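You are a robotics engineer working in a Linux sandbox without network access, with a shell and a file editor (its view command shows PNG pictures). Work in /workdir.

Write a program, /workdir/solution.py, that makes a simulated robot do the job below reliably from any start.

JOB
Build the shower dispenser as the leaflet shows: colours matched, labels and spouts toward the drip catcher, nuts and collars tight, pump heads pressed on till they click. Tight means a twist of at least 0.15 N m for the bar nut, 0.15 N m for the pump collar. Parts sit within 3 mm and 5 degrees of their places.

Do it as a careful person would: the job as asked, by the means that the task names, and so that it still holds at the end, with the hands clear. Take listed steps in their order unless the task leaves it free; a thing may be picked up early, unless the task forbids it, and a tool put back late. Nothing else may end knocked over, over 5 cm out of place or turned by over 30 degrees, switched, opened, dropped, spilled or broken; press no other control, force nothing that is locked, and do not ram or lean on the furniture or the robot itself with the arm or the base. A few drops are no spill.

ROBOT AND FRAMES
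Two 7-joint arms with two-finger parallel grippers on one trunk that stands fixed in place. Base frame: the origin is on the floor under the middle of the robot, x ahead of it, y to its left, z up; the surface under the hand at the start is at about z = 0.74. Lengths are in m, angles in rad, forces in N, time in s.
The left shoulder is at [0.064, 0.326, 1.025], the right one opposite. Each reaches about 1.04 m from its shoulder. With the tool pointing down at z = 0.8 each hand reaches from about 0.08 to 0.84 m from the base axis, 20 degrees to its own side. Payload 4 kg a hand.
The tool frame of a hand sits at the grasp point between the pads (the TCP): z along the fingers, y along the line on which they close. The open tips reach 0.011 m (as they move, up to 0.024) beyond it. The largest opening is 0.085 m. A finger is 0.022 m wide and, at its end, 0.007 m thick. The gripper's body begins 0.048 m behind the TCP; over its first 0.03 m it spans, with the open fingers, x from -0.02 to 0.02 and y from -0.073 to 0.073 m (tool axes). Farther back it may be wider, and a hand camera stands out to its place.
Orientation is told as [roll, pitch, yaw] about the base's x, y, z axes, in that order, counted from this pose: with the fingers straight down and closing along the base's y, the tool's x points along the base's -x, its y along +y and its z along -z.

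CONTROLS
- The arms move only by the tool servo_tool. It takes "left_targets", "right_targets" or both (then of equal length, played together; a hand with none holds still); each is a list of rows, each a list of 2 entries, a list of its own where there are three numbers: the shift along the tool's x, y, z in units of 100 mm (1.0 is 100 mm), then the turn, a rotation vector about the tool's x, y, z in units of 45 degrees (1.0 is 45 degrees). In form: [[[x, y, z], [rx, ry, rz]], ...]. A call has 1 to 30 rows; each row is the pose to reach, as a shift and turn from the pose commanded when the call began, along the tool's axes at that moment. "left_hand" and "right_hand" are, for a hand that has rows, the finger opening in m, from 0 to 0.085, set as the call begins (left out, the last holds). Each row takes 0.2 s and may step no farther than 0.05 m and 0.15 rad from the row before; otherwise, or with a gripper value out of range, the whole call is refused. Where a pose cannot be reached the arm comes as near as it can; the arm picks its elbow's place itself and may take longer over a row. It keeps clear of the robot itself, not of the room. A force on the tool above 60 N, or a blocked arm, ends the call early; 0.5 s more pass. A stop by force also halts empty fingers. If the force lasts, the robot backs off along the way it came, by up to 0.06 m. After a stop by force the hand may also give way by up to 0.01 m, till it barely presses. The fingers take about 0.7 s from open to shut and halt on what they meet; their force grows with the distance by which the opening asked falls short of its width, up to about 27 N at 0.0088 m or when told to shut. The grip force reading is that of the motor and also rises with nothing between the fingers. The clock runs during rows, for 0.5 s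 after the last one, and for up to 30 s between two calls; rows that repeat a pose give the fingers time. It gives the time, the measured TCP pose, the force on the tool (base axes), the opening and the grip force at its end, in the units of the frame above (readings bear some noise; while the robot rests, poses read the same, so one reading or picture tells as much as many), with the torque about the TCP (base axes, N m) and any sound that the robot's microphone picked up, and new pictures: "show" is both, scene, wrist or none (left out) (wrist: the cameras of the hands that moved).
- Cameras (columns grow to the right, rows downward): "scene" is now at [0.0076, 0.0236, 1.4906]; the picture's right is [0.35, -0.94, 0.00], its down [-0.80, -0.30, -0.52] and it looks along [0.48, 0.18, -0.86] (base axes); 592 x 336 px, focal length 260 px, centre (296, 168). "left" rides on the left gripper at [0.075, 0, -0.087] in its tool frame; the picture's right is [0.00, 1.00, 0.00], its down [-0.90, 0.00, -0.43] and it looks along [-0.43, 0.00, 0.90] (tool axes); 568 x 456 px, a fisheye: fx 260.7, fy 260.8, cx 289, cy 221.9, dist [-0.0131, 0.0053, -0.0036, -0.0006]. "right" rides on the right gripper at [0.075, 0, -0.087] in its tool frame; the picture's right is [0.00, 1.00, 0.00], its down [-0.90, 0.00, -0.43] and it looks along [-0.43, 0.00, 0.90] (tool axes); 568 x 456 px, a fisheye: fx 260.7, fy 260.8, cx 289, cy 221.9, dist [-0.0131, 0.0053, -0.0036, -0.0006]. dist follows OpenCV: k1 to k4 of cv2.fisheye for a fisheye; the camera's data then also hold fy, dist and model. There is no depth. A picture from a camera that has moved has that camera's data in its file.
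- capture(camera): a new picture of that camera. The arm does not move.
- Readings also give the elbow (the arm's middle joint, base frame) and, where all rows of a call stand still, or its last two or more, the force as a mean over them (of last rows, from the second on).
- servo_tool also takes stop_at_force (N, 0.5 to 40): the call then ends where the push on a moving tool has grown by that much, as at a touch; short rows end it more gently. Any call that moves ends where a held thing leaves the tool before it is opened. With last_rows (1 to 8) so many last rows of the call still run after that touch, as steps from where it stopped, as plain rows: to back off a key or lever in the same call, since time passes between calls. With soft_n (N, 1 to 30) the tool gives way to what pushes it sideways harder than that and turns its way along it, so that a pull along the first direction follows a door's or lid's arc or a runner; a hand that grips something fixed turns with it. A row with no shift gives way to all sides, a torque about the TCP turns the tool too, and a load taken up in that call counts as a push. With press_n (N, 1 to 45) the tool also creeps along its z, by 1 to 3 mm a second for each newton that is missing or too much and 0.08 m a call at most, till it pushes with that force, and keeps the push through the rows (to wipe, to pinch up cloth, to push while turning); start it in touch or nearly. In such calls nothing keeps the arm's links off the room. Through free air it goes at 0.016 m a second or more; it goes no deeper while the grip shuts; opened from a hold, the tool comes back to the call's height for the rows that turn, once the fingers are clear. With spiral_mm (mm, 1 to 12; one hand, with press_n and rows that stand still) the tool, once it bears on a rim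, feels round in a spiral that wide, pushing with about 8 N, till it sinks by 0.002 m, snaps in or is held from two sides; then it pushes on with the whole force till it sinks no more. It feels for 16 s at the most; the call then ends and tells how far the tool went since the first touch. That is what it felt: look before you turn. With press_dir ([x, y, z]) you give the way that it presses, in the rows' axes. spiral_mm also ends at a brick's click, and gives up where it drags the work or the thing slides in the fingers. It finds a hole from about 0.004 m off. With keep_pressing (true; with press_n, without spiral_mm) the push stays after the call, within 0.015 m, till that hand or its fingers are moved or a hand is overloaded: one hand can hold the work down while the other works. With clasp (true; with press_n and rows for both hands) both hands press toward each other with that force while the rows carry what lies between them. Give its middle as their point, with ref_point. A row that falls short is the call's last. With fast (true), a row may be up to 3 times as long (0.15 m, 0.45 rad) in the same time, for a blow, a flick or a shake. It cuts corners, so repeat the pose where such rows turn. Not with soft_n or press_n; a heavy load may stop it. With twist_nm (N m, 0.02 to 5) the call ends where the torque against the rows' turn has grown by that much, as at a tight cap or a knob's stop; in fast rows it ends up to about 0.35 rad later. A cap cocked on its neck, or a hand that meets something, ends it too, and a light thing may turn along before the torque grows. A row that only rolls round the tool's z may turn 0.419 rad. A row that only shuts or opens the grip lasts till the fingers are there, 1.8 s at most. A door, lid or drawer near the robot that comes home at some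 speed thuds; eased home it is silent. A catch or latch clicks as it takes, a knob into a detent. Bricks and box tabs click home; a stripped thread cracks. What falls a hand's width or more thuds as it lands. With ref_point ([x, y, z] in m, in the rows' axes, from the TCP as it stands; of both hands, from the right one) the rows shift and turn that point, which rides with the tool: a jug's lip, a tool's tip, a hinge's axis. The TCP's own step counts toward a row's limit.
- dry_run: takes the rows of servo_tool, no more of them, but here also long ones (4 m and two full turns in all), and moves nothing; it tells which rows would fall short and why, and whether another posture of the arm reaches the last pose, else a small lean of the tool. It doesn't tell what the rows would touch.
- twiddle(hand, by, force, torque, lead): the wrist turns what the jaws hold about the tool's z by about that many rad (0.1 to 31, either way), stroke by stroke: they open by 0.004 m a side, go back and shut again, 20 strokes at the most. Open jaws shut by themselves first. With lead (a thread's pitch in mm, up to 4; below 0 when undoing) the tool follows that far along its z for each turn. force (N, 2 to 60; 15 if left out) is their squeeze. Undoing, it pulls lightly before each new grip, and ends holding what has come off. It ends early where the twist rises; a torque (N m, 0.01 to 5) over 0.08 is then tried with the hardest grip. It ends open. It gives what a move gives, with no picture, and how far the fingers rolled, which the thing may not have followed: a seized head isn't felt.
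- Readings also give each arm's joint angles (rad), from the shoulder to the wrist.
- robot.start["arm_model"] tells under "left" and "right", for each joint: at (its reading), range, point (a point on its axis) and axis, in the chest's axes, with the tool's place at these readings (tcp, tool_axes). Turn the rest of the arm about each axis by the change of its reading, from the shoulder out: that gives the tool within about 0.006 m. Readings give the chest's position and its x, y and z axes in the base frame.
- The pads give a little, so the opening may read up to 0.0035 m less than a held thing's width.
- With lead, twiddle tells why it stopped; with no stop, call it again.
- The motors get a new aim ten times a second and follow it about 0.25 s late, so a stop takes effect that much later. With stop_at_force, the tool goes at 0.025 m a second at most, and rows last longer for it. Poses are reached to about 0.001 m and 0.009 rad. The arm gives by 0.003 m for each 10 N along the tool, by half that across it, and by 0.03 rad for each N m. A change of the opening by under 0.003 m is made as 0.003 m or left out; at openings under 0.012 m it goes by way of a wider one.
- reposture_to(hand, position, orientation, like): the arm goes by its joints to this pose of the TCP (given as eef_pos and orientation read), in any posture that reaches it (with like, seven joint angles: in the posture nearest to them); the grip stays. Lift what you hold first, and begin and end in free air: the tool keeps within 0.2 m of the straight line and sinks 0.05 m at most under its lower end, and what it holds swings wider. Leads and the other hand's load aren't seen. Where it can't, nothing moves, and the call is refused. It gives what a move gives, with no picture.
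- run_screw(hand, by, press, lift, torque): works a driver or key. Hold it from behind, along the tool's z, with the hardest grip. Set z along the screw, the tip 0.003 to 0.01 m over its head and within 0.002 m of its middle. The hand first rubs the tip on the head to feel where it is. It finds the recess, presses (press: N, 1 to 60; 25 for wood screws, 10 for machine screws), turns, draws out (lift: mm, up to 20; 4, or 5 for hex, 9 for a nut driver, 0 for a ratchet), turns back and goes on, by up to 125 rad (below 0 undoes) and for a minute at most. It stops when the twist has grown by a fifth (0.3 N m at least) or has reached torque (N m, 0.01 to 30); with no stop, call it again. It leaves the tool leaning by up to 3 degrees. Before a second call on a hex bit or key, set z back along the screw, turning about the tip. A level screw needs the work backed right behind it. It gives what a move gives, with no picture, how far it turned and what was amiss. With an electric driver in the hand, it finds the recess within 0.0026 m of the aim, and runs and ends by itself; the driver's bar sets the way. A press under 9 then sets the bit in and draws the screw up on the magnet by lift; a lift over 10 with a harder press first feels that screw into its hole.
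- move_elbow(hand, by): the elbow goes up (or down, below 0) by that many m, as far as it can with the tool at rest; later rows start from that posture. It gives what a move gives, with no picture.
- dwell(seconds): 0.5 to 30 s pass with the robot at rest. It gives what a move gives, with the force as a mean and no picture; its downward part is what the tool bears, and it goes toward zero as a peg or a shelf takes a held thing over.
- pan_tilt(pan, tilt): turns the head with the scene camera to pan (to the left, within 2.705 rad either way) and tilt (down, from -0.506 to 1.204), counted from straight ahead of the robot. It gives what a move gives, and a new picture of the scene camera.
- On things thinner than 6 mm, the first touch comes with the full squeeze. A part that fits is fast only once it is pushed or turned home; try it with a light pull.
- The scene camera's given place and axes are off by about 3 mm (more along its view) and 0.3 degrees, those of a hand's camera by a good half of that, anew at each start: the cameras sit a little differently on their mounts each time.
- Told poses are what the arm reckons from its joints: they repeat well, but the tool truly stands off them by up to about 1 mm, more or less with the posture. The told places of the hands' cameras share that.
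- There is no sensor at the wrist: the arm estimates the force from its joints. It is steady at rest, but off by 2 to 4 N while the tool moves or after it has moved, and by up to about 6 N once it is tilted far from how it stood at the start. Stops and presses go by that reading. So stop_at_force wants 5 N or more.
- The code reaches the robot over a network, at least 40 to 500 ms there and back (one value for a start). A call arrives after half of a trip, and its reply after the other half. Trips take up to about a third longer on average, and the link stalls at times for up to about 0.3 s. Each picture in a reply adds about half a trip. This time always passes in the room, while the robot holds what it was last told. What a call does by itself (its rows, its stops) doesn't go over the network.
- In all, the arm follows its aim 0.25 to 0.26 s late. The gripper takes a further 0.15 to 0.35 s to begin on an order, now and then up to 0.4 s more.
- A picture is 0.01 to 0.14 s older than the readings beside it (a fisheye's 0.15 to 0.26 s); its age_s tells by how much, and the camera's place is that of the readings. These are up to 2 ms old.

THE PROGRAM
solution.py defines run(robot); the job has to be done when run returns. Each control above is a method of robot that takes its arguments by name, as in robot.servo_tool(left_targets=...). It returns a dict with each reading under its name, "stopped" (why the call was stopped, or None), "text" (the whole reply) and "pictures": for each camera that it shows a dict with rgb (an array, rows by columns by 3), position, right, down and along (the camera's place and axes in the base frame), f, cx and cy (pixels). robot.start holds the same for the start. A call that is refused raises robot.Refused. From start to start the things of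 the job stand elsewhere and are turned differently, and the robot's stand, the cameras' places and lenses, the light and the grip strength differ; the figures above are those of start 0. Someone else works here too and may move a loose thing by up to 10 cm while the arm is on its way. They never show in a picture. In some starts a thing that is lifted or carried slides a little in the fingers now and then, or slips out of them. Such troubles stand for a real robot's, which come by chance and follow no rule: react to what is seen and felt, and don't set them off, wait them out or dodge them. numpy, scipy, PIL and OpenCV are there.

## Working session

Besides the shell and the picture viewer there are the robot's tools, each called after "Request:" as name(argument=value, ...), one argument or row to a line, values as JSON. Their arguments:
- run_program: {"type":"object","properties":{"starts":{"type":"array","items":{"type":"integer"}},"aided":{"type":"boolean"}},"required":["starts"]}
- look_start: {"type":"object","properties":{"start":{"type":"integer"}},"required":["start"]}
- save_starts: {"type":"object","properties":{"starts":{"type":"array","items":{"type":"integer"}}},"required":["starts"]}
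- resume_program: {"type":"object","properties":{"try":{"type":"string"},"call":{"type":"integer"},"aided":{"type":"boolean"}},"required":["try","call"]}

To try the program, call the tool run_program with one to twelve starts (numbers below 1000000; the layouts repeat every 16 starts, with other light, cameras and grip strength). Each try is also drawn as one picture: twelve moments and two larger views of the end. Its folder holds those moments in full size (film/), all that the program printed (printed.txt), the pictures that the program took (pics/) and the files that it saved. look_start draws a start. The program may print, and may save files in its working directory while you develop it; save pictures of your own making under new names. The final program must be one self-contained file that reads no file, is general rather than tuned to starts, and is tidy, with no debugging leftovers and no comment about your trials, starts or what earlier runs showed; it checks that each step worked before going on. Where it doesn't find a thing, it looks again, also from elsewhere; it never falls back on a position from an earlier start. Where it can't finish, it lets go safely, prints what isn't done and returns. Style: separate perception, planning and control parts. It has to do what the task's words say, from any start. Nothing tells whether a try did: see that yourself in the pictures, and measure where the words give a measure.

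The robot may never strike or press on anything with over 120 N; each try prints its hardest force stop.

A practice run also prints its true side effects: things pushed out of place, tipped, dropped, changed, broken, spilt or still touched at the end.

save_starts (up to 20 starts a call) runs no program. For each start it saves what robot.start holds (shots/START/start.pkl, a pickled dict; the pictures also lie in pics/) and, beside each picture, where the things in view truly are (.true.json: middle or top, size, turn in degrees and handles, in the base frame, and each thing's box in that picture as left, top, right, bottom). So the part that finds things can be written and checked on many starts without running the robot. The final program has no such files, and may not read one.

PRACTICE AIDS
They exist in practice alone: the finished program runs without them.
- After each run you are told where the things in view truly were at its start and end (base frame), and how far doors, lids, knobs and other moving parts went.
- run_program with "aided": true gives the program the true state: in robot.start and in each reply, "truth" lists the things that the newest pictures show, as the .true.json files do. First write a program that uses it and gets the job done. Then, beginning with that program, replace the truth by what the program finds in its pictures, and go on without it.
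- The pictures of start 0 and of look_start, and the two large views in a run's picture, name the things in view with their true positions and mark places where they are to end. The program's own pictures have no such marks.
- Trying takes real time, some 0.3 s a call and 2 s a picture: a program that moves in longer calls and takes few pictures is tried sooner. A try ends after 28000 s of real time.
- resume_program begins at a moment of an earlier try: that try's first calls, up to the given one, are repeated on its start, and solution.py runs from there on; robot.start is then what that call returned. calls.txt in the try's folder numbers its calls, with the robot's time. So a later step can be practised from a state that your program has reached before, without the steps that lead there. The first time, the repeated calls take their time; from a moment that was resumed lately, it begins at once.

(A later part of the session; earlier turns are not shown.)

```bash
cd /workdir; cat src/c_perception*
```

```text
# =============================================================================
# Perception: shapes are found by matching their edges in hand camera pictures
# =============================================================================

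SEEN, FOUND = 0.45, 0.55    # least scores: where a thing is expected, and elsewhere


def edge_field(image, valid):
    """Per pixel: the edge's doubled direction as a vector that is about 1 long
    on the ridge of any clear edge, and the edge's plain strength."""
    smooth = cv2.GaussianBlur(image, (0, 0), 0.7)
    gx, gy = cv2.Sobel(smooth, -1, 1, 0) / 8, cv2.Sobel(smooth, -1, 0, 1) / 8
    xx, yy, xy = (gx * gx).sum(2), (gy * gy).sum(2), (gx * gy).sum(2)
    grain = np.percentile((xx + yy)[valid], 30) if valid.any() else 1.0
    scale = valid / (cv2.dilate(xx + yy, np.ones((3, 3))) + 5 * grain + 1)
    return np.dstack([(xx - yy) * scale, 2 * xy * scale, np.sqrt(xx + yy)]).astype(np.float32)


def lookup(image, pixels, interpolation=cv2.INTER_LINEAR):
    pixels = np.atleast_3d(pixels).astype(np.float32)
    return cv2.remap(image, pixels[..., 0], pixels[..., 1], interpolation)


class View:
    """One fisheye picture, with the hand and what it holds masked out."""

    def __init__(self, picture, mount, hand_pose, opening, held=None):
        self.picture, self.hand_pose = picture, hand_pose
        self.rgb = picture["rgb"].astype(np.float32)
        self.remount(mount)
        rows, columns = np.indices(self.rgb.shape[:2])
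        lens = np.hypot(columns - picture["cx"], rows - picture["cy"]) < 1.03 * picture["f"]
        lens[:3], lens[-3:], lens[:, :3], lens[:, -3:] = False, False, False, False
        gripper = [b for b in hand_blocks(opening) if b.x == 0 and b.top > -0.09]
        self.beside_hand = self.without(lens, gripper, hand_pose)
        self.beside_load = (self.without(self.beside_hand, held[0].blocks, held[1])
                            if held else self.beside_hand)
        self.edges = edge_field(self.rgb, lens)

    def remount(self, mount):
        """Corrects the told camera pose by a shift and a turn in its own frame."""
        told = np.column_stack([self.picture[key] for key in ("right", "down", "along")])
        self.eye = self.picture["position"] + told @ mount[:3]
        self.axes = told @ turned(mount[3:])

    def project(self, points):
        picture = self.picture
        x, y, z = np.moveaxis((points - self.eye) @ self.axes, -1, 0)
        radius = np.hypot(x, y) + 1e-12
        angle = np.arctan2(radius, z)
        gain = angle * np.polyval([*picture["dist"][::-1], 1], angle ** 2) / radius
        return np.stack([picture["cx"] + picture["f"] * gain * x,
                         picture["cy"] + picture["fy"] * gain * y], -1)

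    def without(self, mask, blocks, pose):
        hidden = np.zeros(mask.shape, np.uint8)
        for block in blocks:
            outline = cv2.convexHull(self.project(carry(pose, block.corners())).astype(np.int32))
            cv2.fillConvexPoly(hidden, outline, 1)
        return mask & (cv2.dilate(hidden, np.ones((5, 5))) == 0)

    def ignore(self, things):
        """Masks out the edges of known things, so that they aren't taken for another's."""
        lines = np.zeros(self.beside_load.shape, np.uint8)
        for thing in things:
            for shape in [thing.shape] + ([thing.kind.rescue.solid] if thing.kind.rescue else []):
                edges = shape.look(carry(inverse(thing.pose), self.eye), True)[0]
                half = edges[:, ALONG] * edges[:, SHARE, None] / 2
                ends = carry(thing.pose, np.stack([edges[:, POINT] - half, edges[:, POINT] + half], 1))
                cv2.polylines(lines, np.rint(self.project(ends)).astype(np.int32), False, 1, 2)
        self.beside_load = self.beside_load & (lines == 0)

    def sees(self, points, in_hand=False):
        mask = self.beside_hand if in_hand else self.beside_load
        pixels = self.project(points).reshape(-1, points.shape[-2], 2)
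        return lookup(mask.astype(np.uint8), pixels, cv2.INTER_NEAREST).reshape(points.shape[:-1]) > 0

    def colours(self, points):
        """The colours of those of the points that are in sight."""
        return lookup(self.rgb, self.project(points)[None])[0][self.sees(points)]


class Fit(NamedTuple):
    pose: np.ndarray
    score: float    # about 1 where all edges in sight match, about 0 by chance
    seen: float     # the length of edge in sight, as a share of all in one view


class Trace:
    """The edges of a posed shape that one view should show, and how they move
    in the picture, across themselves, when the shape is nudged."""

    def __init__(self, view, shape, pose, in_hand=False):
        self.view = view
        edges, weights = shape.look(carry(inverse(pose), view.eye), in_hand)
        shown = view.sees(carry(pose, edges[:, POINT]), in_hand) if len(edges) else []
        self.edges, self.weights = edges[shown], (weights * edges[:, SHARE] / 0.002)[shown]
        self.seen = self.weights.sum() * 0.002 / shape.edge_length
        self.locate(self.edges, pose)

    def locate(self, edges, pose):
        self.points = carry(pose, edges[:, POINT])
        self.pixels = self.view.project(self.points)
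        along = self.view.project(self.points + 1e-4 * edges[:, ALONG] @ pose[:3, :3].T) - self.pixels
        self.across = along[:, ::-1] * (1, -1) / np.linalg.norm(along, axis=1, keepdims=True)
        self.lever = self.points - pose[:3, 3]

    def rates(self):
        """Pixels across each edge per unit of twist."""
        moved = self.view.project(self.points + 1e-4 * np.eye(3)[:, None]) - self.pixels
        shift = np.sum(moved * self.across, axis=2).T / 1e-4
        return np.hstack([shift, np.cross(self.lever, shift)])

    def profiles(self, offsets):
        """The evidence of a parallel edge, and its strength, at offsets across."""
        pixels = self.pixels[:, None] + offsets[:, None] * self.across[:, None]
        found = lookup(self.view.edges, pixels, cv2.INTER_CUBIC)
        x, y = self.across[:, :1], self.across[:, 1:]
        return found[..., 0] * (x * x - y * y) + found[..., 1] * 2 * x * y, found[..., 2]

    def nearest_edges(self, span):
        """The offset of the picture's edge from each sample, and the trust in it."""
        offsets = np.arange(-span - 1, span + 1.01, 0.5)
        evidence, strength = self.profiles(offsets)
        left, middle, right = strength[:, :-2], strength[:, 1:-1], strength[:, 2:]
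        merit = (middle >= left) * (middle > right) * np.maximum(evidence[:, 1:-1], 0)
        best = np.argmax(merit * np.sqrt(np.abs(middle)) * np.exp(-(offsets[1:-1] / span) ** 2), axis=1)
        left, middle, right, merit = (a[np.arange(len(best)), best] for a in (left, middle, right, merit))
        between = np.clip((left - right) / (2 * (left - 2 * middle + right) - 1e-6), -1, 1)
        return offsets[1:-1][best] + 0.5 * between, merit


def traces_of(views, shape, pose, in_hand=False):
    traces = [Trace(view, shape, pose, in_hand) for view in views]
    return [trace for trace in traces if len(trace.edges) >= 6]


def fit(views, shape, pose, leeway, in_hand=False):
    """Refines a pose. The rows of leeway are the twists by which it may be off."""
    leeway, amounts = np.asarray(leeway), np.zeros(len(leeway))
    for stage, span in enumerate((None, 2.0, 1.5, 1.5)):
        now = nudged(pose, amounts @ leeway)
        if stage < 2:
            traces = traces_of(views, shape, now, in_hand)
        if not traces:
            return Fit(pose, 0.0, 0.0)
        for trace in traces:
            trace.locate(trace.edges, now)
        rates = np.vstack([trace.rates() for trace in traces]) @ leeway.T
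        weights = np.concatenate([trace.weights for trace in traces])
        if span is None:
            amounts = best_guess(traces, rates, weights)
            continue
        offsets, trust = np.hstack([trace.nearest_edges(span) for trace in traces])
        change = np.zeros_like(amounts)
        for scale in (1.0, 0.6, 0.4, 0.3, 0.3):
            pull = weights * trust / (1 + ((offsets - rates @ change) / scale) ** 2) / 0.5 ** 2
            change = np.linalg.solve(rates.T * pull @ rates + np.eye(len(change)),
                                     rates.T * pull @ offsets - amounts)
        amounts = amounts + change
    evidence = np.concatenate([trace.profiles(np.array([-0.5, 0, 0.5]))[0].max(axis=1)
                               for trace in traces])
    return Fit(nudged(pose, amounts @ leeway), np.average(evidence, weights=weights),
               max(trace.seen for trace in traces))


def best_guess(traces, rates, weights):
    """Tries poses all over the leeway and returns the one with most evidence."""
    span = int(min(np.abs(rates).sum(axis=1).max() + 1, 24))
    evidence = np.vstack([trace.profiles(np.arange(-span, span + 0.1, 0.5))[0] for trace in traces])
    evidence = cv2.GaussianBlur(evidence, (7, 1), 1.2)
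    some = slice(None, None, 1 + len(weights) // 400)
    rates, weights, evidence = rates[some], weights[some], evidence[some]
    best, random = np.zeros(rates.shape[1]), np.random.default_rng(0)
    for spread in (1.0, 0.3, 0.1):
        guesses = best + spread * random.uniform(-1, 1, (1000, len(best)))
        guesses[0] = best
        index = np.clip(np.rint(2 * (guesses @ rates.T + span)), 0, 4 * span).astype(int)
        support = evidence[np.arange(len(weights)), index] @ weights / weights.sum()
        best = guesses[np.argmax(support - 0.01 * (guesses ** 2).sum(axis=1))]
    return best


def sliding(shape, reach, turn=None):
    """The leeway of a thing that lies on a level surface."""
    leeway = np.diag([reach, reach, 0, 0, 0, reach / shape.radius if turn is None else turn])
    return leeway[[0, 1, 5] if shape.period else [0, 1]]


def lying(thing, pose, reach, rise=0.003):
    """The leeway of a thing whose height is in doubt too; a head may also rock."""
    rocking = [np.r_[0, 0, 0, 0.08 * pose[:3, 0]]] if thing.kind is HEADS else []
    return np.vstack([sliding(thing.shape, reach), [0, 0, rise, 0, 0, 0], *rocking])


def gripped(pose, hand_pose, slide, tilt, play):
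    """The leeway of a part between the pads: it may slide and turn on them."""
    x, y, z = hand_pose[:3, :3].T
    pads = carry(hand_pose, (0, 0, 0.015))
    shifts = [np.r_[shift, 0, 0, 0] for shift in (slide * x, 0.0005 * y, slide * z)]
    turns = [np.r_[np.cross(turn, pose[:3, 3] - pads), turn] for turn in (tilt * y, play * x, play * z)]
    return np.array(shifts + turns)


def grip_seen(view, kind, pose):
    """The pose of a held part that was at this pose unless it has slid."""
    shape, hand = kind.held or kind.shape, view.hand_pose
    toward = bearing(carry(inverse(pose), view.eye))
    facing = upright((0, 0, 0), toward - wrap(toward, shape.period) if shape.period else toward)
    pose = pose @ facing
    firm = fit([view], shape, pose, gripped(pose, hand, 0.0005, kind.play, kind.play), in_hand=True)
    steps = gripped(pose, hand, 0.006, 0.09, 0)[[0, 2, 3]]
    slid, downward = [], (-1, 0, 1) if firm.score > 0.6 else range(-1, 5)
    for counts in product((-1, 0, 1), downward, (-1, 0, 1)):
        start = nudged(pose, counts @ steps)
        found = fit([view], shape, start, gripped(start, hand, 0.0035, 0.05, kind.play), in_hand=True)
        moved = carry(inverse(pose) @ found.pose, [(0, 0, 0), (0, 0, shape.top)]) - [(0, 0, 0), (0, 0, shape.top)]
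        slid.append((found.score * min(found.seen / max(firm.seen, 0.01) + 0.2, 1) - 5 * np.abs(moved).max(), found))
    merit, found = max(slid, key=lambda option: option[0])
    best = found if merit > firm.score + 0.06 else firm
    return best._replace(pose=best.pose @ inverse(facing))


def calibrate(views, pose):
    """The camera's true mount and the stand's pose, from views all round its dots."""
    marks = []
    for view in views:
        own = fit([view], DOTS, pose, np.diag([0.008, 0.008, 0.007, 0, 0, 0.03])[[0, 1, 2, 5]])
        if own.score < 0.6:
            return None
        trace = Trace(view, DOTS, own.pose)
        offsets, trust = trace.nearest_edges(2.0)
        marks.append((trace, trace.pixels + offsets[:, None] * trace.across,
                      np.sqrt(trace.weights * trust)))

    def stand_pose(x):
        return nudged(pose, np.array([x[6], x[7], 0, 0, 0, x[8]]))

    def misfit(x):
        errors = [x[:6] / 0.003]
        for trace, pixels, trust in marks:
            trace.view.remount(x[:6])
            rims = trace.edges[:, POINT] + x[9] * trace.edges[:, OUTWARD]
            model = trace.view.project(carry(stand_pose(x), rims))
            errors.append(trust * np.sum((model - pixels) * trace.across, axis=1) / 0.3)
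        return np.concatenate(errors)

    found = least_squares(misfit, np.zeros(10), loss="soft_l1", x_scale=0.001)
    return (found.x[:6], stand_pose(found.x)) if np.median(np.abs(found.fun)) < 1.0 else None


class Plan:
    """Views laid onto level planes over a stretch of the table, for wide searches."""

    def __init__(self, views, low, high, cell=0.0015, steep=4):
        self.views, self.low, self.cell, self.steep = views, np.array(low[:2]), cell, steep
        self.fields, self.searches = {}, {}
        self.xs, self.ys = (np.arange(low[k], high[k], cell) for k in (0, 1))
        self.size = cv2.getOptimalDFTSize(len(self.ys)), cv2.getOptimalDFTSize(len(self.xs))

    def field(self, z):
        """The spectrum of the mean edge field at a height; steep views count most."""
        key = round(z / 0.002)
        if key not in self.fields:
            total = np.zeros((len(self.ys), len(self.xs), 3), np.float32)
            for view in self.views:
                height = view.eye[2] - z
                near = [np.flatnonzero(np.abs(axis - view.eye[k]) < height)
                        for k, axis in enumerate((self.xs, self.ys))]
                if min(map(len, near)) < 8:
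                    continue
                x, y = np.meshgrid(self.xs[near[0]], self.ys[near[1]])
                points = np.dstack([x, y, np.full_like(x, z)])
                slant = np.hypot(x - view.eye[0], y - view.eye[1]) / height
                valid = view.sees(points) & (slant < 1)
                weight = valid * np.exp(-self.steep * slant ** 2)
                found = edge_field(lookup(view.rgb, view.project(points), cv2.INTER_CUBIC), valid)
                found[..., 2] = 1
                total[np.ix_(near[1], near[0])] += found * weight[..., None]
            mean = cv2.GaussianBlur(total[..., :2] / (total[..., 2:] + 0.01), (0, 0), 0.7)
            self.fields[key] = fft2(mean[..., 0] + 1j * mean[..., 1], self.size)
        return self.fields[key]

    def guesses(self, shape, rest):
        key = shape, rest.tobytes()
        if key not in self.searches:
            self.searches[key] = [pose for _, pose in self.search(shape, rest, shape.period, 8)]
        return self.searches[key]

    def search(self, shape, rest, sweep, count):
        """The likeliest poses of a shape that rests as in the pose rest, slid anywhere
        on the plan and turned by up to sweep, with their scores."""
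        edges = shape.look(carry(inverse(rest), UP * 10))[0]
        yaws = np.arange(0, sweep or 1e-9, 3 * self.cell / shape.radius)
        heights = carry(rest, edges[:, POINT])[:, 2]
        levels = np.round(heights / 0.008)
        layers = [(levels == level, self.field(heights[levels == level].mean())) for level in np.unique(levels)]
        size = self.size
        best, best_yaw = np.full(size, -1.0), np.zeros(size)
        for yaw in yaws:
            pose = upright((0, 0, 0), yaw) @ rest
            cells = np.rint(carry(pose, edges[:, POINT]) / self.cell).astype(int)
            along = edges[:, ALONG] @ pose[:3, :3].T
            votes = -np.exp(2j * np.arctan2(along[:, 1], along[:, 0])) * edges[:, SHARE]
            product = 0
            for chosen, transform in layers:
                stamp = np.zeros(size, np.complex64)
                np.add.at(stamp, (cells[chosen, 1] % size[0], cells[chosen, 0] % size[1]), votes[chosen])
                product = product + transform * np.conj(fft2(stamp))
            score = ifft2(product).real / edges[:, SHARE].sum()
            best_yaw[score > best] = yaw
            best = np.maximum(best, score)
        poses = []
        for _ in range(count):
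            row, column = np.unravel_index(np.argmax(best), size)
            place = (*(self.low + self.cell * np.array([column, row])), 0)
            poses.append((best[row, column], upright(place, best_yaw[row, column]) @ rest))
            cv2.circle(best, (int(column), int(row)), int(0.01 / self.cell), -1.0, -1)
        return poses


def closest_views(views, shape, pose, count=2):
    top = carry(pose, [(0, 0, shape.top)])
    return sorted((view for view in views if view.sees(top)[0]),
                  key=lambda view: spacing(view.eye, top[0]))[:count]


def colour_at(views, pose, radius, height):
    """The name of the colour on a level circle, or None if it is grey."""
    circle = carry(pose, arc([0, 0, height], radius, 0)[:, POINT])
    colours = np.vstack([view.colours(circle) for view in views] + [np.zeros((1, 3))])
    chroma = (colours - colours.min(axis=1, keepdims=True)) / (colours.max(axis=1, keepdims=True) + 20)
    vivid = np.median(chroma[chroma.max(axis=1) >= np.median(chroma.max(axis=1))], axis=0)
    return COLOURS[np.argmax(vivid)] if vivid.max() > 0.15 else None


def has_label(view, pose):
    """Whether the front of the flask is paler than its shoulder, as the label is."""
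    def saturation(points):
        colours = view.colours(carry(pose, points))
        return np.median(np.ptp(colours, axis=1) / (colours.max(axis=1) + 5)) if len(colours) else np.nan

    patch = [(x, -0.025, z) for x in np.linspace(-0.014, 0.014, 8) for z in np.linspace(0.03, 0.06, 8)]
    above_patch = [(x, -0.025, 0.082) for x in np.linspace(-0.014, 0.014, 8)]
    return saturation(patch) < 0.6 * saturation(above_patch)


def sighted(views, thing, pose, reach):
    """The thing's fit near a pose, if it is there and of the right colour."""
    views = closest_views(views, thing.shape, pose)
    found = fit(views, thing.shape, pose, lying(thing, pose, reach))
    if found.score < SEEN or found.seen < 0.2:
        return None
    if thing.colour and colour_at(views, found.pose, *thing.kind.paint) != thing.colour:
        return None
    return found


def levels(kind):
    """A kind's rests, and the same on the bare table."""
    return [*kind.rests, *(frame(UP * (TABLE - TRAY)) @ rest for rest in kind.rests
                           if TABLE < rest[2, 3] < TRAY + 0.003)]


def resting_as(level, pose):
    return upright(at_height(pose[:3, 3], 0), yaw_of(pose)) @ level


def settled(views, thing, pose):
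    """The fit of the thing at rest on its tray or else on the table, if the pose is
    about that high."""
    if not thing.kind.rescue:
        return resting_as(thing.kind.rests[0], pose)
    views, rests = closest_views(views, thing.shape, pose), levels(thing.kind)
    for group in (rests[:len(thing.kind.rests)], rests[len(thing.kind.rests):]):
        if any(-0.0028 < pose[2, 3] - rest[2, 3] < 0.004 for rest in group):
            fits = [fit(views, thing.shape, resting_as(rest, pose), sliding(thing.shape, 0.002))
                    for rest in group if abs(pose[2, 3] - rest[2, 3]) < 0.0065]
            return max(fits, key=lambda found: found.score).pose
    return pose


def seated(views, kind, pose):
    """The fit of a part that was set down at this pose and may have been held up."""
    tilts = [np.r_[0, 0, 0, 0.1 * pose[:3, 0]], np.r_[0, 0, 0, 0.02 * pose[:3, 1]]] if kind.long else []
    fits = [fit(views, kind.shape, nudged(pose, np.r_[UP * rise, 0, 0, 0]),
                np.vstack([sliding(kind.shape, 0.003), [0, 0, 0.004, 0, 0, 0], *tilts]))
            for rise in (0.0, 0.006, 0.012)]
    best = max(fits, key=lambda found: found.score - 5 * abs(found.pose[2, 3] - pose[2, 3]))
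    return best if best.score > SEEN and best.seen > 0.15 else None


def overlap(shape, pose, other):
    """Whether the middle of a posed shape falls on another thing."""
    middle = carry(inverse(other.pose) @ pose, (0, 0, shape.top / 2))
    return any(block.margin(middle) < 0.008 or block._replace(holes=()).margin(middle) < 0
               for block in other.shape.blocks)


def discover(plan, thing, others):
    """The best fit of a thing anywhere on the plan where no other thing is."""
    guesses = [pose for rest in thing.kind.rests for pose in plan.guesses(thing.shape, rest)
               if not any(overlap(thing.shape, pose, other) for other in others)]
    fits = [sighted(plan.views, thing, pose, 0.003) for pose in guesses]
    return max((found for found in fits if found and found.score > FOUND), default=None,
               key=lambda found: found.score - 8 * min(abs(found.pose[2, 3] - level[2, 3])
                                                       for level in levels(thing.kind)))


def postures(solid, floor):
    """Poses of a solid that lies any way up on a floor, but for their yaw."""
    for tilt in np.linspace(0, np.pi, 9):
        for spin in np.linspace(0, solid.period, 1 + int(solid.period * np.sin(tilt) / 0.45), False):
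            axes = turned([tilt, 0, 0]) @ turned(UP * spin)
            height = -((solid.hull - solid.middle) @ axes[2]).min()
            if height < 0.07:
                yield frame(UP * (floor + height) - axes @ solid.middle, axes)


def tumbling(solid, pose, reach):
    """The leeway of a thing of which nothing is sure."""
    lever = pose[:3, 3] - carry(pose, solid.middle)
    arms = [np.linalg.norm(np.cross(solid.hull - solid.middle, axis), axis=1).max() for axis in np.eye(3)]
    turns = [axis * min(2.5 * reach / arm, 50 * reach) for axis, arm in zip(pose[:3, :3].T, arms)]
    return np.vstack([np.diag([reach, reach, 2.5 * reach, 0, 0, 0])[:3],
                      *(np.r_[np.cross(turn, lever), turn] for turn in turns[:3 if solid.period else 2])])


def fallen_fit(views, thing, pose):
    """The fit of a fallen thing near a pose, and its merit; no merit if the colour is wrong."""
    solid = thing.kind.rescue.solid
    middle = carry(pose, [solid.middle])
    views = sorted((view for view in views if view.sees(middle, in_hand=True)[0]),
                   key=lambda view: spacing(view.eye, middle[0]))[:4]
    rough = fit(views, solid, pose, tumbling(solid, pose, 0.004)).pose
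    found = fit(views, solid, rough, tumbling(solid, rough, 0.002))
    right = not thing.colour or colour_at(views, found.pose, *thing.kind.paint) == thing.colour
    sunk = max(TABLE - 0.002 - carry(found.pose, solid.hull)[:, 2].min(), 0)
    return right * (found.score - 0.3 - 20 * sunk) * min(found.seen, 2.0), found


def discover_fallen(views, thing, low, high, floors):
    """The best fit of a thing that lies any way up in an area, at about one of these heights."""
    solid, plan = thing.kind.rescue.solid, Plan(views, low, high, 0.002, 12)
    guesses = [guess for floor in floors for rest in postures(solid, floor)
               for guess in plan.search(solid, rest, solid.period if abs(rest[2, 2]) > 0.99 else TURN, 3)]
    poses = [] if thing.pose is None else [thing.pose]
    for _, pose in sorted(guesses, key=lambda guess: -guess[0]):
        alike = [spacing(carry(pose, solid.middle), carry(other, solid.middle)) < 0.015 for other in poses]
        if len(poses) < 36 and sum(alike) < 12:
            poses.append(pose)
    merit, found = max((fallen_fit(views, thing, pose) for pose in poses), key=lambda option: option[0])
    if thing.kind.rescue.two_faced and found.pose[2, 2] < 0:
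        found = found._replace(pose=found.pose @ frame(2 * solid.middle, turned([np.pi, 0, 0])))
    return found if merit > 0.1 else None


def standing(views, thing, found):
    """The pose of a thing that was found as fallen, if it stands as it should after all."""
    solid, fits = thing.kind.rescue.solid, []
    for level in levels(thing.kind):
        pose = resting_as(level, found.pose)
        if np.abs(carry(pose, solid.hull) - carry(found.pose, solid.hull)).max() < 0.009:
            fits.append(fit(views, solid, pose, sliding(solid, 0.003)))
    best = max(fits, key=lambda level: level.score, default=None)
    return best.pose if best and best.score > found.score - 0.06 else None
```

```bash
cd /workdir; cat src/d_planning* src/e_control*
```

```text
# =============================================================================
# Planning: where the hand can be, and how to hold a part for its seat
# =============================================================================

TABLE_AREA = np.array([(0.15, -0.45), (0.85, 0.90)])
LOOSE_AREA = np.array([(0.22, -0.40), (0.74, 0.85)])    # where a fallen part may get to
OVER_LOOSE_THINGS = TABLE + 0.150       # nothing that may have been moved stands as high
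ROOMY, TAKING, LEAVING, SNUG = 0.020, 0.012, 0.008, 0.006   # by how much the fingers open round a part
WIDEST = 0.085
SIGHT_LINE = np.linspace(CAMERA, (0, 0, 0.025), 60)


class Load(NamedTuple):
    """A thing in the hand."""
    thing: Thing
    in_tool: np.ndarray
    span: float
    home: np.ndarray = None     # the pose at which it may be put back


class Grasp(NamedTuple):
    cost: float
    load: Load = None           # the thing as it will lie in the hand
    opening: float = None
    blind: bool = False         # whether something hides the thing from the camera

    @property
    def pose(self):
        return self.load.thing.pose @ inverse(self.load.in_tool)


class Reach:
    """The poses that the arm takes easily, with its elbow up."""

    UPPER_ARM, FOREARM, WRIST = 0.421, 0.314, 0.310

    def __init__(self, shoulder):
        self.shoulder = shoulder
        self.back = np.inf      # the x from which the leaflet's board slopes up

    def middle_yaw(self, position):
        return bearing(position - self.shoulder) + np.pi

    def hand(self, pose):
        return hand_of(pose, self.middle_yaw(pose[:3, 3]))

    def allows(self, hand):
        fingers = hand.pose[:3, 2]
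        wrist = hand.position - self.WRIST * fingers
        arm = wrist - self.shoulder
        length, out = np.linalg.norm(arm), np.hypot(*arm[:2])
        if not 0.27 < length < 0.712 or out < 0.12 or fingers[2] > -0.5:
            return False
        if wrist[0] + 0.06 > self.back + 0.55 * (wrist[2] - TABLE):
            return False
        rise, gap = np.arctan2(arm[2], out), (self.UPPER_ARM ** 2 - self.FOREARM ** 2) / length
        upper_slope = rise + np.arccos((length + gap) / (2 * self.UPPER_ARM))
        fore_slope = rise - np.arccos((length - gap) / (2 * self.FOREARM))
        forearm = np.cos(fore_slope) * heading(bearing(arm)) + np.sin(fore_slope) * UP
        return upper_slope < 1.62 and forearm @ fingers > np.cos(1.95)

    def strain(self, hand):
        """Small for an upright hand with the wrist joint in the middle of its range."""
        return (abs(hand.yaw - self.middle_yaw(hand.position)) / np.pi) ** 4 + np.hypot(hand.pitch, hand.roll)


@lru_cache(maxsize=None)
def hand_skin(opening):
    points = np.vstack([block.skin() for block in hand_blocks(opening)])
    return points[points[:, 2] > -0.175]


@lru_cache(maxsize=None)
def shape_skin(shape):
    return np.vstack([block.skin() for block in shape.blocks])


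def bulk(opening, load=None):
    """Points over the hand and its load, in the tool frame."""
    points = hand_skin(round(opening, 3))
    return np.vstack([points, carry(load.in_tool, shape_skin(load.thing.shape))]) if load else points


class Relief:
    """A height map of the known things, grown sideways by several margins."""

    CELL, MARGINS = 0.001, (0.002, 0.005, 0.009, 0.016)

    def __init__(self, things):
        self.low, high = TABLE_AREA
        heights = np.full(np.rint((high - self.low) / self.CELL).astype(int)[::-1], TABLE, np.float32)
        outlines = [carry(thing.pose, block.corners()) for thing in things for block in thing.shape.blocks]
        for corners in sorted(outlines, key=lambda corners: corners[:, 2].max()):
            cv2.fillConvexPoly(heights, cv2.convexHull(self.cells(corners)), corners[:, 2].max())
        sizes = [1 + 2 * round(margin / self.CELL) for margin in self.MARGINS]
        self.maps = np.dstack([cv2.dilate(heights, cv2.getStructuringElement(cv2.MORPH_ELLIPSE, (n, n)))
                               for n in sizes])

    def cells(self, points):
        return np.rint((points[:, :2] - self.low) / self.CELL).astype(np.int32)

    def headroom(self, points, hand):
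        """Per point of the tool frame and per margin, the height over what is below."""
        points = carry(hand.pose, points)
        x, y = np.clip(self.cells(points), 0, np.array(self.maps.shape[1::-1]) - 1).T
        return points[:, 2:] - self.maps[y, x]

    def crowding(self, points, hand):
        """0 in the open, more near things, infinite where the hand would touch."""
        inside = (self.headroom(points, hand) < 0).sum(axis=0)
        return np.inf if inside[0] else np.sqrt(inside[1:]) @ (0.15, 0.05, 0.02)

    def clear_height(self, points, hand):
        """The lowest height of the TCP at which the hand is well clear here."""
        return hand.position[2] - self.headroom(points, hand)[:, -1].min() + 0.012

    def cruise_height(self, points, start, goal):
        """The lowest height of the TCP for a safe straight move between two places."""
        ends = np.array([np.r_[hand.position[:2], 0, hand[1:]] for hand in (start, goal)])
        count = 2 + int(np.abs(ends[1] - ends[0]) @ (100, 100, 0, 12, 12, 12))
        hands = [Hand(row[:3], *row[3:]) for row in np.linspace(*ends, count)]
        return max(max(self.clear_height(points, hand),
                       OVER_LOOSE_THINGS - carry(hand.pose, points)[:, 2].min()) for hand in hands)


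def askew(kind, yaw):
    return kind is HEADS and abs(np.cos(yaw)) > 0.1


def grip(kind, yaw, pitch):
    """The tool's pose in a part's frame. A leaning finger is set with its low
    corner near the part's axis, so that the pads cover as much as they can; on a
    head that is taken askew, the fingers keep off the spout."""
    axes = Hand(np.zeros(3), yaw, pitch).pose[:3, :3]
    off_middle = -0.006 * np.clip(pitch / 0.3, -1, 1)
    if askew(kind, yaw):
        off_middle = 0.0065 * np.sign(np.sin(yaw))
    low_corner = 0.011 * abs(np.sin(pitch)) + off_middle * np.sin(pitch)
    height = kind.tips + max(low_corner - kind.dip, 0)
    return frame(UP * height - axes @ (off_middle, 0, tip_reach(kind.span)), axes)


def peek(hand, thing):
    """The hand raised from a grasp till the fingertips are just over the thing."""
    top = carry(thing.pose, thing.shape.hull)[:, 2].max()
    return hand.raised(top + 0.012 - carry(hand.pose, (0, 0, tip_reach(thing.kind.span)))[2])


def between_pads(planned, reached):
    """A part's pose in the tool frame once the pads have centred and squared it."""
    off = reached @ inverse(planned)
    return frame(off[:3, 3] * (1, 0, 1), turned(turn_of(off[:3, :3]) * (0, 1, 0))) @ planned


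def pinch(thing, waist, closing, lean):
    """The tool's pose, leaning about the line on which it closes, with the pads over
    a point of a thing, and the thing's width there."""
    extent = np.vstack([block.corners() for block in thing.shape.blocks
                        if block.bottom - 0.011 < waist[2] < block.top + 0.011]) @ closing
    middle = waist + closing * ((extent.min() + extent.max()) / 2 - waist @ closing)
    across, span = thing.pose[:3, :3] @ closing, np.ptp(extent)
    level = Hand(np.zeros(3), bearing(across) - TURN / 4, 0, np.arcsin(np.clip(across[2], -1, 1)))
    axes = level.pose[:3, :3] @ turned([0, lean, 0])
    return frame(carry(thing.pose, middle) - axes[:, 2] * (tip_reach(span) - 0.011), axes), span


class Planner:
    """Chooses hand poses that are in reach and clear of the known things."""

    LEANS = (0.0, 0.15, 0.3, 0.45, 0.6, 0.75, -0.15, -0.3, -0.45, -0.6, -0.75)
    STEEP_LEANS = (0.0, 0.3, 0.6, 0.87, 1.0, -0.3, -0.58, -0.7)

    def __init__(self, reach, things):
        self.reach, self.things, self.relief = reach, things, Relief(things)
        self.landings = {}

    def cost(self, hand, load, slack):
        """Of coming down to this pose for a part, or going up from it."""
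        lowest = carry(hand.pose @ load.in_tool, load.thing.shape.hull)[:, 2].min()
        lifted = hand.raised(max(OVER_LOOSE_THINGS - lowest, load.thing.kind.entry + 0.03))
        if not (self.reach.allows(hand) and self.reach.allows(lifted)):
            return np.inf
        return self.reach.strain(hand) + self.relief.crowding(bulk(min(load.span + slack, WIDEST)), hand)

    def seating(self, load, seat):
        """The cheapest way round to set a load on its seat: (cost, its pose there). A
        part that has fallen has to be stood up first, but for a core, which can't stand."""
        kind = load.thing.kind
        if load.thing.fallen and kind is not CORES:
            return np.inf, None
        poses = [seat @ upright((0, 0, 0), k * TURN / kind.seatings) for k in range(kind.seatings)]
        costs = [self.cost(self.reach.hand(pose @ inverse(load.in_tool)), load, LEAVING) for pose in poses]
        return min(costs), poses[np.argmin(costs)]

    def landing(self, load, places):
        """The cheapest way to set a load aside, as near upright as the grip allows:
        (cost, its pose there)."""
        shape = load.thing.shape
        key = np.rint(carry(load.in_tool, [shape.middle, shape.middle + 0.03 * UP]) / 0.003).tobytes()
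        if key not in self.landings:
            self.landings[key] = min(self.set_downs(load, places), key=lambda way: way[0],
                                     default=(np.inf, None))
        return self.landings[key]

    def set_downs(self, load, places):
        """The ways to set a load down. On its side, it has to lie so that it can be stood up."""
        shape = load.thing.shape
        for up in load.thing.kind.rescue.landings:
            x, y, z = load.in_tool[:3, :3] @ up
            pitch = np.arctan2(x, -z)
            if abs(y) > 0.1 or not -0.73 < pitch < 1.02:
                continue
            for place, yaw in product(places, ANY_YAW[::2]):
                tool = Hand(np.zeros(3), yaw, pitch).pose
                foot = carry(tool @ load.in_tool, shape.hull)[:, 2].min()
                fall = max(foot - carry(tool, bulk(load.span))[:, 2].min(), 0)
                tool[:3, 3] = place - at_height(carry(tool @ load.in_tool, shape.middle), foot - fall)
                hand, pose = self.reach.hand(tool), tool @ load.in_tool
                if fall > 0.007 or self.relief.headroom(carry(load.in_tool, shape_skin(shape)),
                                                        hand)[:, 2].min() < 0:
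                    continue
                cost = self.cost(hand, load, LEAVING) + 300 * fall + 10 * (1 - up[2])
                if abs(up[2]) < 0.5:
                    righting = Hand(hand.position + 0.01 * UP, bearing(pose[:3, 2]), 1.0)
                    cost += self.cost(self.reach.hand(righting.pose), load, ROOMY)
                yield cost, pose

    def takings(self, thing):
        """The ways to take a thing that stands as it should."""
        kind = thing.kind
        for yaw, lean, station in product(kind.grips, self.LEANS, kind.stations):
            tool = frame((station, 0, 0)) @ grip(kind, yaw, lean)
            hand, load = self.reach.hand(thing.pose @ tool), Load(thing, inverse(tool), kind.span)
            for slack, price in ((TAKING, 0.0), (SNUG, 1.0)):
                cost = self.cost(hand, load, slack) + price
                if np.isfinite(cost):
                    blind = self.relief.headroom(SIGHT_LINE, peek(hand, thing))[:, 1].min() < 0
                    cost += 2 * abs(lean) + 10 * abs(station) + 1.5 * blind + askew(kind, yaw)
                    yield Grasp(cost, load, kind.span + slack, blind)

    def pinchings(self, thing):
        """The ways to take a thing that lies any way up. The hand is raised off what is
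        under it, as long as the pads still cover the thing."""
        rescue, with_thing = thing.kind.rescue, Relief([*self.things, thing])
        for (rank, waist), closing in product(enumerate(rescue.waists), rescue.closings):
            slope = abs(thing.pose[2, :3] @ closing)
            for lean, slack in product(self.STEEP_LEANS if slope < 0.55 else (), (ROOMY, TAKING, SNUG)):
                tool, span = pinch(thing, np.array(waist), closing, lean)
                hand, opening = self.reach.hand(tool), min(span + slack, WIDEST)
                rise = max(0.0015 - min(with_thing.headroom(bulk(opening), hand)[:, 0].min(),
                                        self.relief.headroom(bulk(span), hand)[:, 0].min()), 0)
                if rise < 0.011 * (np.cos(lean) + abs(np.sin(lean))) - 0.003:
                    hand = hand.raised(rise)
                    load = Load(thing, inverse(hand.pose) @ thing.pose, span)
                    cost = (self.cost(hand, load, slack) + 4 * slope + 60 * rise + 0.2 * rank
                            + 100 * (ROOMY - slack) + 40 * max(span - thing.kind.span, 0) + 0.5 * (lean < 0))
                    yield Grasp(cost, load, opening)

    def grasp(self, thing, seat, places, shunned=()):
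        """The cheapest way to take a thing to its seat or, failing that, to one of the
        places. Hands like the shunned ones have failed before."""
        def price(option):
            return option.cost + sum((option.pose[:3, 1] @ other[:3, 1]) ** 2 * option.pose[:3, 2] @ other[:3, 2]
                                     for other in shunned)

        best = Grasp(np.inf)
        for option in sorted((self.pinchings if thing.fallen else self.takings)(thing), key=price):
            if price(option) >= best.cost - 0.1:
                break
            onward = np.inf if seat is None else self.seating(option.load, seat)[0]
            if np.isinf(onward) and price(option) + 10 < best.cost:
                onward = 10 + self.landing(option.load, places)[0]
            if price(option) + onward < best.cost:
                best = option._replace(cost=price(option) + onward)
        return best

    def vantage(self, hand, point, points, floor=None):
        """A pose, turned like the hand, with the camera over a point or as nearly as
        the arm allows, and as low as is safe; None if there is none."""
        over = at_height(point, 0) - at_height(carry(hand.pose, CAMERA), 0)
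        for share in (1.0, 0.6, 0.3, 0.0):
            there = hand.at(hand.position + share * over)
            lowest = (self.relief.cruise_height(points, there, there) if floor is None
                      else max(self.relief.clear_height(points, there), floor))
            for rise in (0.0, 0.03, 0.06):
                if self.reach.allows(there.at_height(lowest + rise)):
                    return there.at_height(lowest + rise)
        return None

    def overlook(self, point, points, floor=None, yaw=None):
        """A vantage over a point, leaning if the point is too far for an upright hand."""
        middle = self.reach.middle_yaw(point)
        yaw = middle if yaw is None else middle + wrap(yaw - middle)
        hands = [self.vantage(Hand(point, yaw, lean), point, points, floor) for lean in self.LEANS]
        return min((hand for hand in hands if hand), default=None,
                   key=lambda hand: abs(hand.pitch) + 10 * spacing(carry(hand.pose, CAMERA), point))


def survey_hands(shift):
    """Poses from which the camera sees the whole table, in a loop."""
    places = [(0.36, 0.72), (0.37, 0.50), (0.39, 0.28), (0.36, 0.06), (0.36, -0.16)]
    places += [(0.52, y) for y in (-0.08, 0.12, 0.32, 0.52, 0.72)]
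    return [Hand(np.array([x + shift[0], y + shift[1], 1.02]), TURN / 4) for x, y in places]


def places_over(low, high):
    """Places all over an area, in rows there and back."""
    xs, ys = (np.linspace(low[k] + 0.07, high[k] - 0.07, round((high[k] - low[k]) / 0.125)) for k in (0, 1))
    return [np.array([x, y, TABLE]) for k, x in enumerate(xs) for y in ys[::(-1) ** k]]


def places_round(reach, centre, radius):
    """Places on those sides of a point from which the camera can look back at it."""
    return [centre + radius * heading(reach.middle_yaw(centre) + k * TURN / 4) for k in (1, 2, 3)]


def calibration_hands(reach, stand):
    """High and low poses for the open hand, with the camera all round the stand."""
    centre, along = stand[:3, 3], stand[:3, 0]
    middle = reach.middle_yaw(centre)
    across = middle + wrap(yaw_of(stand) + TURN / 4 - middle, np.pi)
    diagonals = middle + wrap(yaw_of(stand) - middle, TURN / 4) + (np.arange(4) - 1.5) * TURN / 4
    high = [Hand(centre + side * 0.08 * along + 0.06 * heading(across) + 0.17 * UP, across)
            for side in (-1, 1)]
    high += [Hand(centre + 0.21 * UP, yaw) for yaw in diagonals]
    return ([hand for hand in high if reach.allows(hand)],
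            [Hand(centre + 0.07 * UP, yaw) for yaw in diagonals[::-1]])


class Scene:
    """What is known of the things on the table. A thing that is in the hand, or
    hasn't been found, has no pose."""

    def __init__(self, reach):
        self.reach = reach
        self.stand, self.rack = Thing(STANDS), Thing(RACKS)
        self.loose = [Thing(BARS), Thing(CATCHERS),
                      *(Thing(kind, colour) for kind in (FLASKS, RINGS) for colour in COLOURS),
                      *(Thing(kind) for kind in [COLLARS] * 3 + [HEADS] * 3 + [NUTS] * 2)]
        self.trays = Thing(SQUARE_TRAYS), Thing(WIDE_TRAYS)

    def unpack_rack(self):
        self.rack.shape = RACK
        self.loose += [Thing(CORES, pose=self.rack.pose @ frame(hole)) for hole in RACK_HOLES]

    def fitted(self, part, step):
        self.loose.remove(part)
        self.stand.shape = self.stand.shape.with_parts([(part.shape, step.seat)])

    def known(self, but=None):
        return [thing for thing in (self.stand, self.rack, *self.loose)
                if thing.pose is not None and thing is not but]

    def planner(self, but=None):
        return Planner(self.reach, self.known(but) + [tray for tray in self.trays if tray.pose is not None])

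    def gap(self, point, thing):
        """How far a point is from a thing, seen from above."""
        return np.hypot(*(carry(thing.pose, shape_skin(thing.shape)) - point)[:, :2].T).min()

    def places(self, but=None):
        """The roomiest places for setting a thing aside: on the square tray, away from
        the bar's supports, and on the table beside it, away from the stand."""
        tray = self.trays[0]
        if tray.pose is None:
            return []
        pose = upright(tray.position + 0.001 * UP, wrap(yaw_of(tray.pose), TURN / 4))
        away = np.sign(tray.position[1] - self.stand.position[1])
        on_tray = carry(pose, list(product((-0.015, 0.03, 0.075), np.linspace(-0.07, 0.07, 5), [TRAY - TABLE])))
        room = [min(self.gap(place, thing) for thing in self.known(but)) for place in on_tray]
        roomy = [on_tray[k] for k in np.argsort(room)[-5:] if room[k] > 0.055]
        return [*roomy, *carry(pose, [(x, 0.21 * away, 0) for x in (-0.04, 0.03)])]

    def seat(self, step):
        return self.stand.pose @ frame(step.seat)

    def start(self, step):
        """The pose from which the step's part is screwed or pressed on, or its seat."""
        return self.seat(step) @ frame(UP * step.kind.drive)

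    def sits(self, part, step, raised=0.0):
        """Whether a part is on its seat, or above it by no more than it may be raised."""
        off = inverse(self.seat(step)) @ part.pose
        period, hull = part.shape.period, part.shape.hull
        rise = (carry(off, hull) - hull)[:, 2].max()
        return (np.hypot(*off[:2, 3]) < 0.0035 and rise < raised + 0.0033
                and (not period or abs(wrap(yaw_of(off), period)) < 0.07))


# =============================================================================
# Control
# =============================================================================

TOUCHED, LOST_HOLD = "force on the tool changed", "left the tool"     # in the robot's replies


class Setback(Exception):
    """Something didn't go as planned, and the step has to be tried afresh."""


class Impasse(Setback):
    """A setback that another try wouldn't get round."""


class Arm:
    """Moves one hand through absolute poses by way of the relative servo rows."""

    STEP, SWING = 0.04, 0.135                           # most per row
    SCATTER = np.diag([0.0005] * 3 + [0.004] * 3) ** 2  # of reached about commanded poses
    DRIFT = np.diag([0.00012] * 3 + [0.0003] * 3) ** 2

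    def __init__(self, robot, side):
        self.robot, self.side = robot, side
        self.shoulder = np.add(robot.start["chest position"],
                               at_height(robot.start["arm_model"][side]["point"][0], 0))
        self.clicks = 0
        self.read(robot.start)
        self.resume()

    def read(self, reply, yaw_near=None):
        """Takes in a reply. The whole turns of the yaw follow from the wrist joint."""
        self.reply = reply
        self.clicks += any(sound in str(reply.get("heard")) for sound in ("snap", "click"))
        self.joints = reply[f"{self.side}_joint angles"]
        self.width = reply[f"{self.side}_grip_width"]
        self.force = np.array(reply[f"{self.side}_ft_force"])
        position = np.array(reply[f"{self.side}_eef_pos"])
        roll, pitch, yaw = reply[f"{self.side}_orientation"]
        if yaw_near is None:
            yaw_near = bearing(position - self.shoulder) + np.pi - self.joints[6]
        self.hand = Hand(position, yaw_near + wrap(yaw - yaw_near), pitch, roll)

    def resume(self):
        """After a call that steers by itself, rows count from where the hand is."""
        self.commanded, self.doubt = self.hand, self.SCATTER.copy()

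    def move(self, goal=None, opening=None, step=STEP, hold=0, **options):
        """Goes straight to the goal. Returns why it was stopped, or None."""
        goal = self.commanded if goal is None else goal
        while True:
            start = np.r_[self.commanded.position, self.commanded[1:]]
            change = np.r_[goal.position, goal[1:]] - start
            count = int(np.ceil(max(np.linalg.norm(change[:3]) / step,
                                    np.abs(change[3:]).sum() / self.SWING, 1e-9)))
            last = count + hold <= 30
            shares = np.minimum(np.arange(1, (count + hold if last else 20) + 1) / count, 1)
            path = [Hand(p[:3], *p[3:]) for p in start + shares[:, None] * change]
            asked = {key: value for key, value in options.items() if last or key != "show"}
            if opening is not None:
                asked[f"{self.side}_hand"], opening = float(opening), None
            stopped = self.follow(path, asked)
            if stopped or last:
                return stopped

    def follow(self, path, options):
        before, to_tool = self.commanded, inverse(self.commanded.pose)
        rows = [[list(step[:3, 3] / 0.1), list(turn_of(step[:3, :3]) / (np.pi / 4))]
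                for step in (to_tool @ hand.pose for hand in path)]
        reply = self.robot.servo_tool(**{f"{self.side}_targets": rows}, **options)
        goal, stopped = path[-1], reply["stopped"]
        self.read(reply, None if stopped and self.side == "left" else goal.yaw)
        travel, miss = goal.position - before.position, self.hand.position - goal.position
        if stopped and TOUCHED in stopped and travel.any():
            line = travel / np.linalg.norm(travel)
            self.commanded = goal.at(goal.position + line * (miss @ line))
        elif stopped or "press_n" in options:
            self.resume()
        elif np.linalg.norm(miss) > 0.012:
            self.resume()
            return "the arm fell short"
        else:
            self.commanded = goal
            if np.linalg.norm(travel) > 0.008 and "stop_at_force" not in options:
                self.reckon(travel)
        return stopped

    def reckon(self, travel):
        """A Kalman step on the commanded pose, which the robot doesn't tell."""
        lever = np.eye(6)
        lever[:3, 3:] = np.cross(np.eye(3), travel).T
        doubt = lever @ self.doubt @ lever.T + self.DRIFT
        gain = doubt @ np.linalg.inv(doubt + self.SCATTER)
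        told, seen = self.commanded.pose, self.hand.pose
        error = np.r_[seen[:3, 3] - told[:3, 3], turn_of(seen[:3, :3] @ told[:3, :3].T)]
        self.commanded = hand_of(nudged(told, gain @ error), self.commanded.yaw)
        self.doubt = doubt - gain @ doubt

    def lower(self, goal, force, step=0.004):
        """Feels its way down to a goal. Returns how far above it the hand ends.
        A stop that comes with headway is tried again, as the force reading drifts."""
        for _ in range(8):
            before = self.hand.position[2]
            stopped = self.move(goal, step=step, stop_at_force=force)
            if TOUCHED not in (stopped or "") or before - self.hand.position[2] < 0.001:
                break
        return self.hand.position[2] - goal.position[2]

    def feel_round(self, force, width_mm):
        """Presses down and spirals till the load sinks."""
        down = self.commanded.pose[:3, :3].T @ -UP
        self.move(hold=1, press_n=force, spiral_mm=width_mm, press_dir=list(down))

    def press_till_click(self, goal, depths):
        """Pushes by aiming ever deeper under a goal; the arm's give sets the force."""
        before = self.clicks
        for depth in depths:
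            if self.clicks == before:
                self.move(goal.raised(-depth), step=0.001, hold=1)

    def screw(self, by, lead, torque):
        """Turns what is between the jaws, by up to an angle. Returns the angle rolled,
        and whether the twist rose to the torque."""
        rolled, stopped = 0.0, ""
        for _ in range(8):
            turn = np.copysign(min(abs(by) - rolled, 31), by)
            self.read(self.robot.twiddle(hand=self.side, by=turn, force=15, torque=torque, lead=lead * 1000))
            rolled += abs(self.reply.get("fingers rolled", 0.0))
            stopped = self.reply["stopped"] or ""
            if rolled > abs(by) - 1 or "rose to the torque" in stopped or "off" in stopped.split():
                break
        self.resume()
        return rolled, "rose to the torque" in stopped

    def tangled(self):
        return self.joints[1] < 0 or max(abs(self.joints[0]), abs(self.joints[2])) > 1.7

    def unwind(self):
        """Brings the arm into the posture that Reach reckons with."""
        self.read(self.robot.reposture_to(
            hand=self.side, position=[0.45, 0.3, 1.1], orientation=[0, 0, 0],
            like=[-0.2, 0.3, -0.4, 1.4, 0.15, 1.45, 2.8]))
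        self.resume()
```

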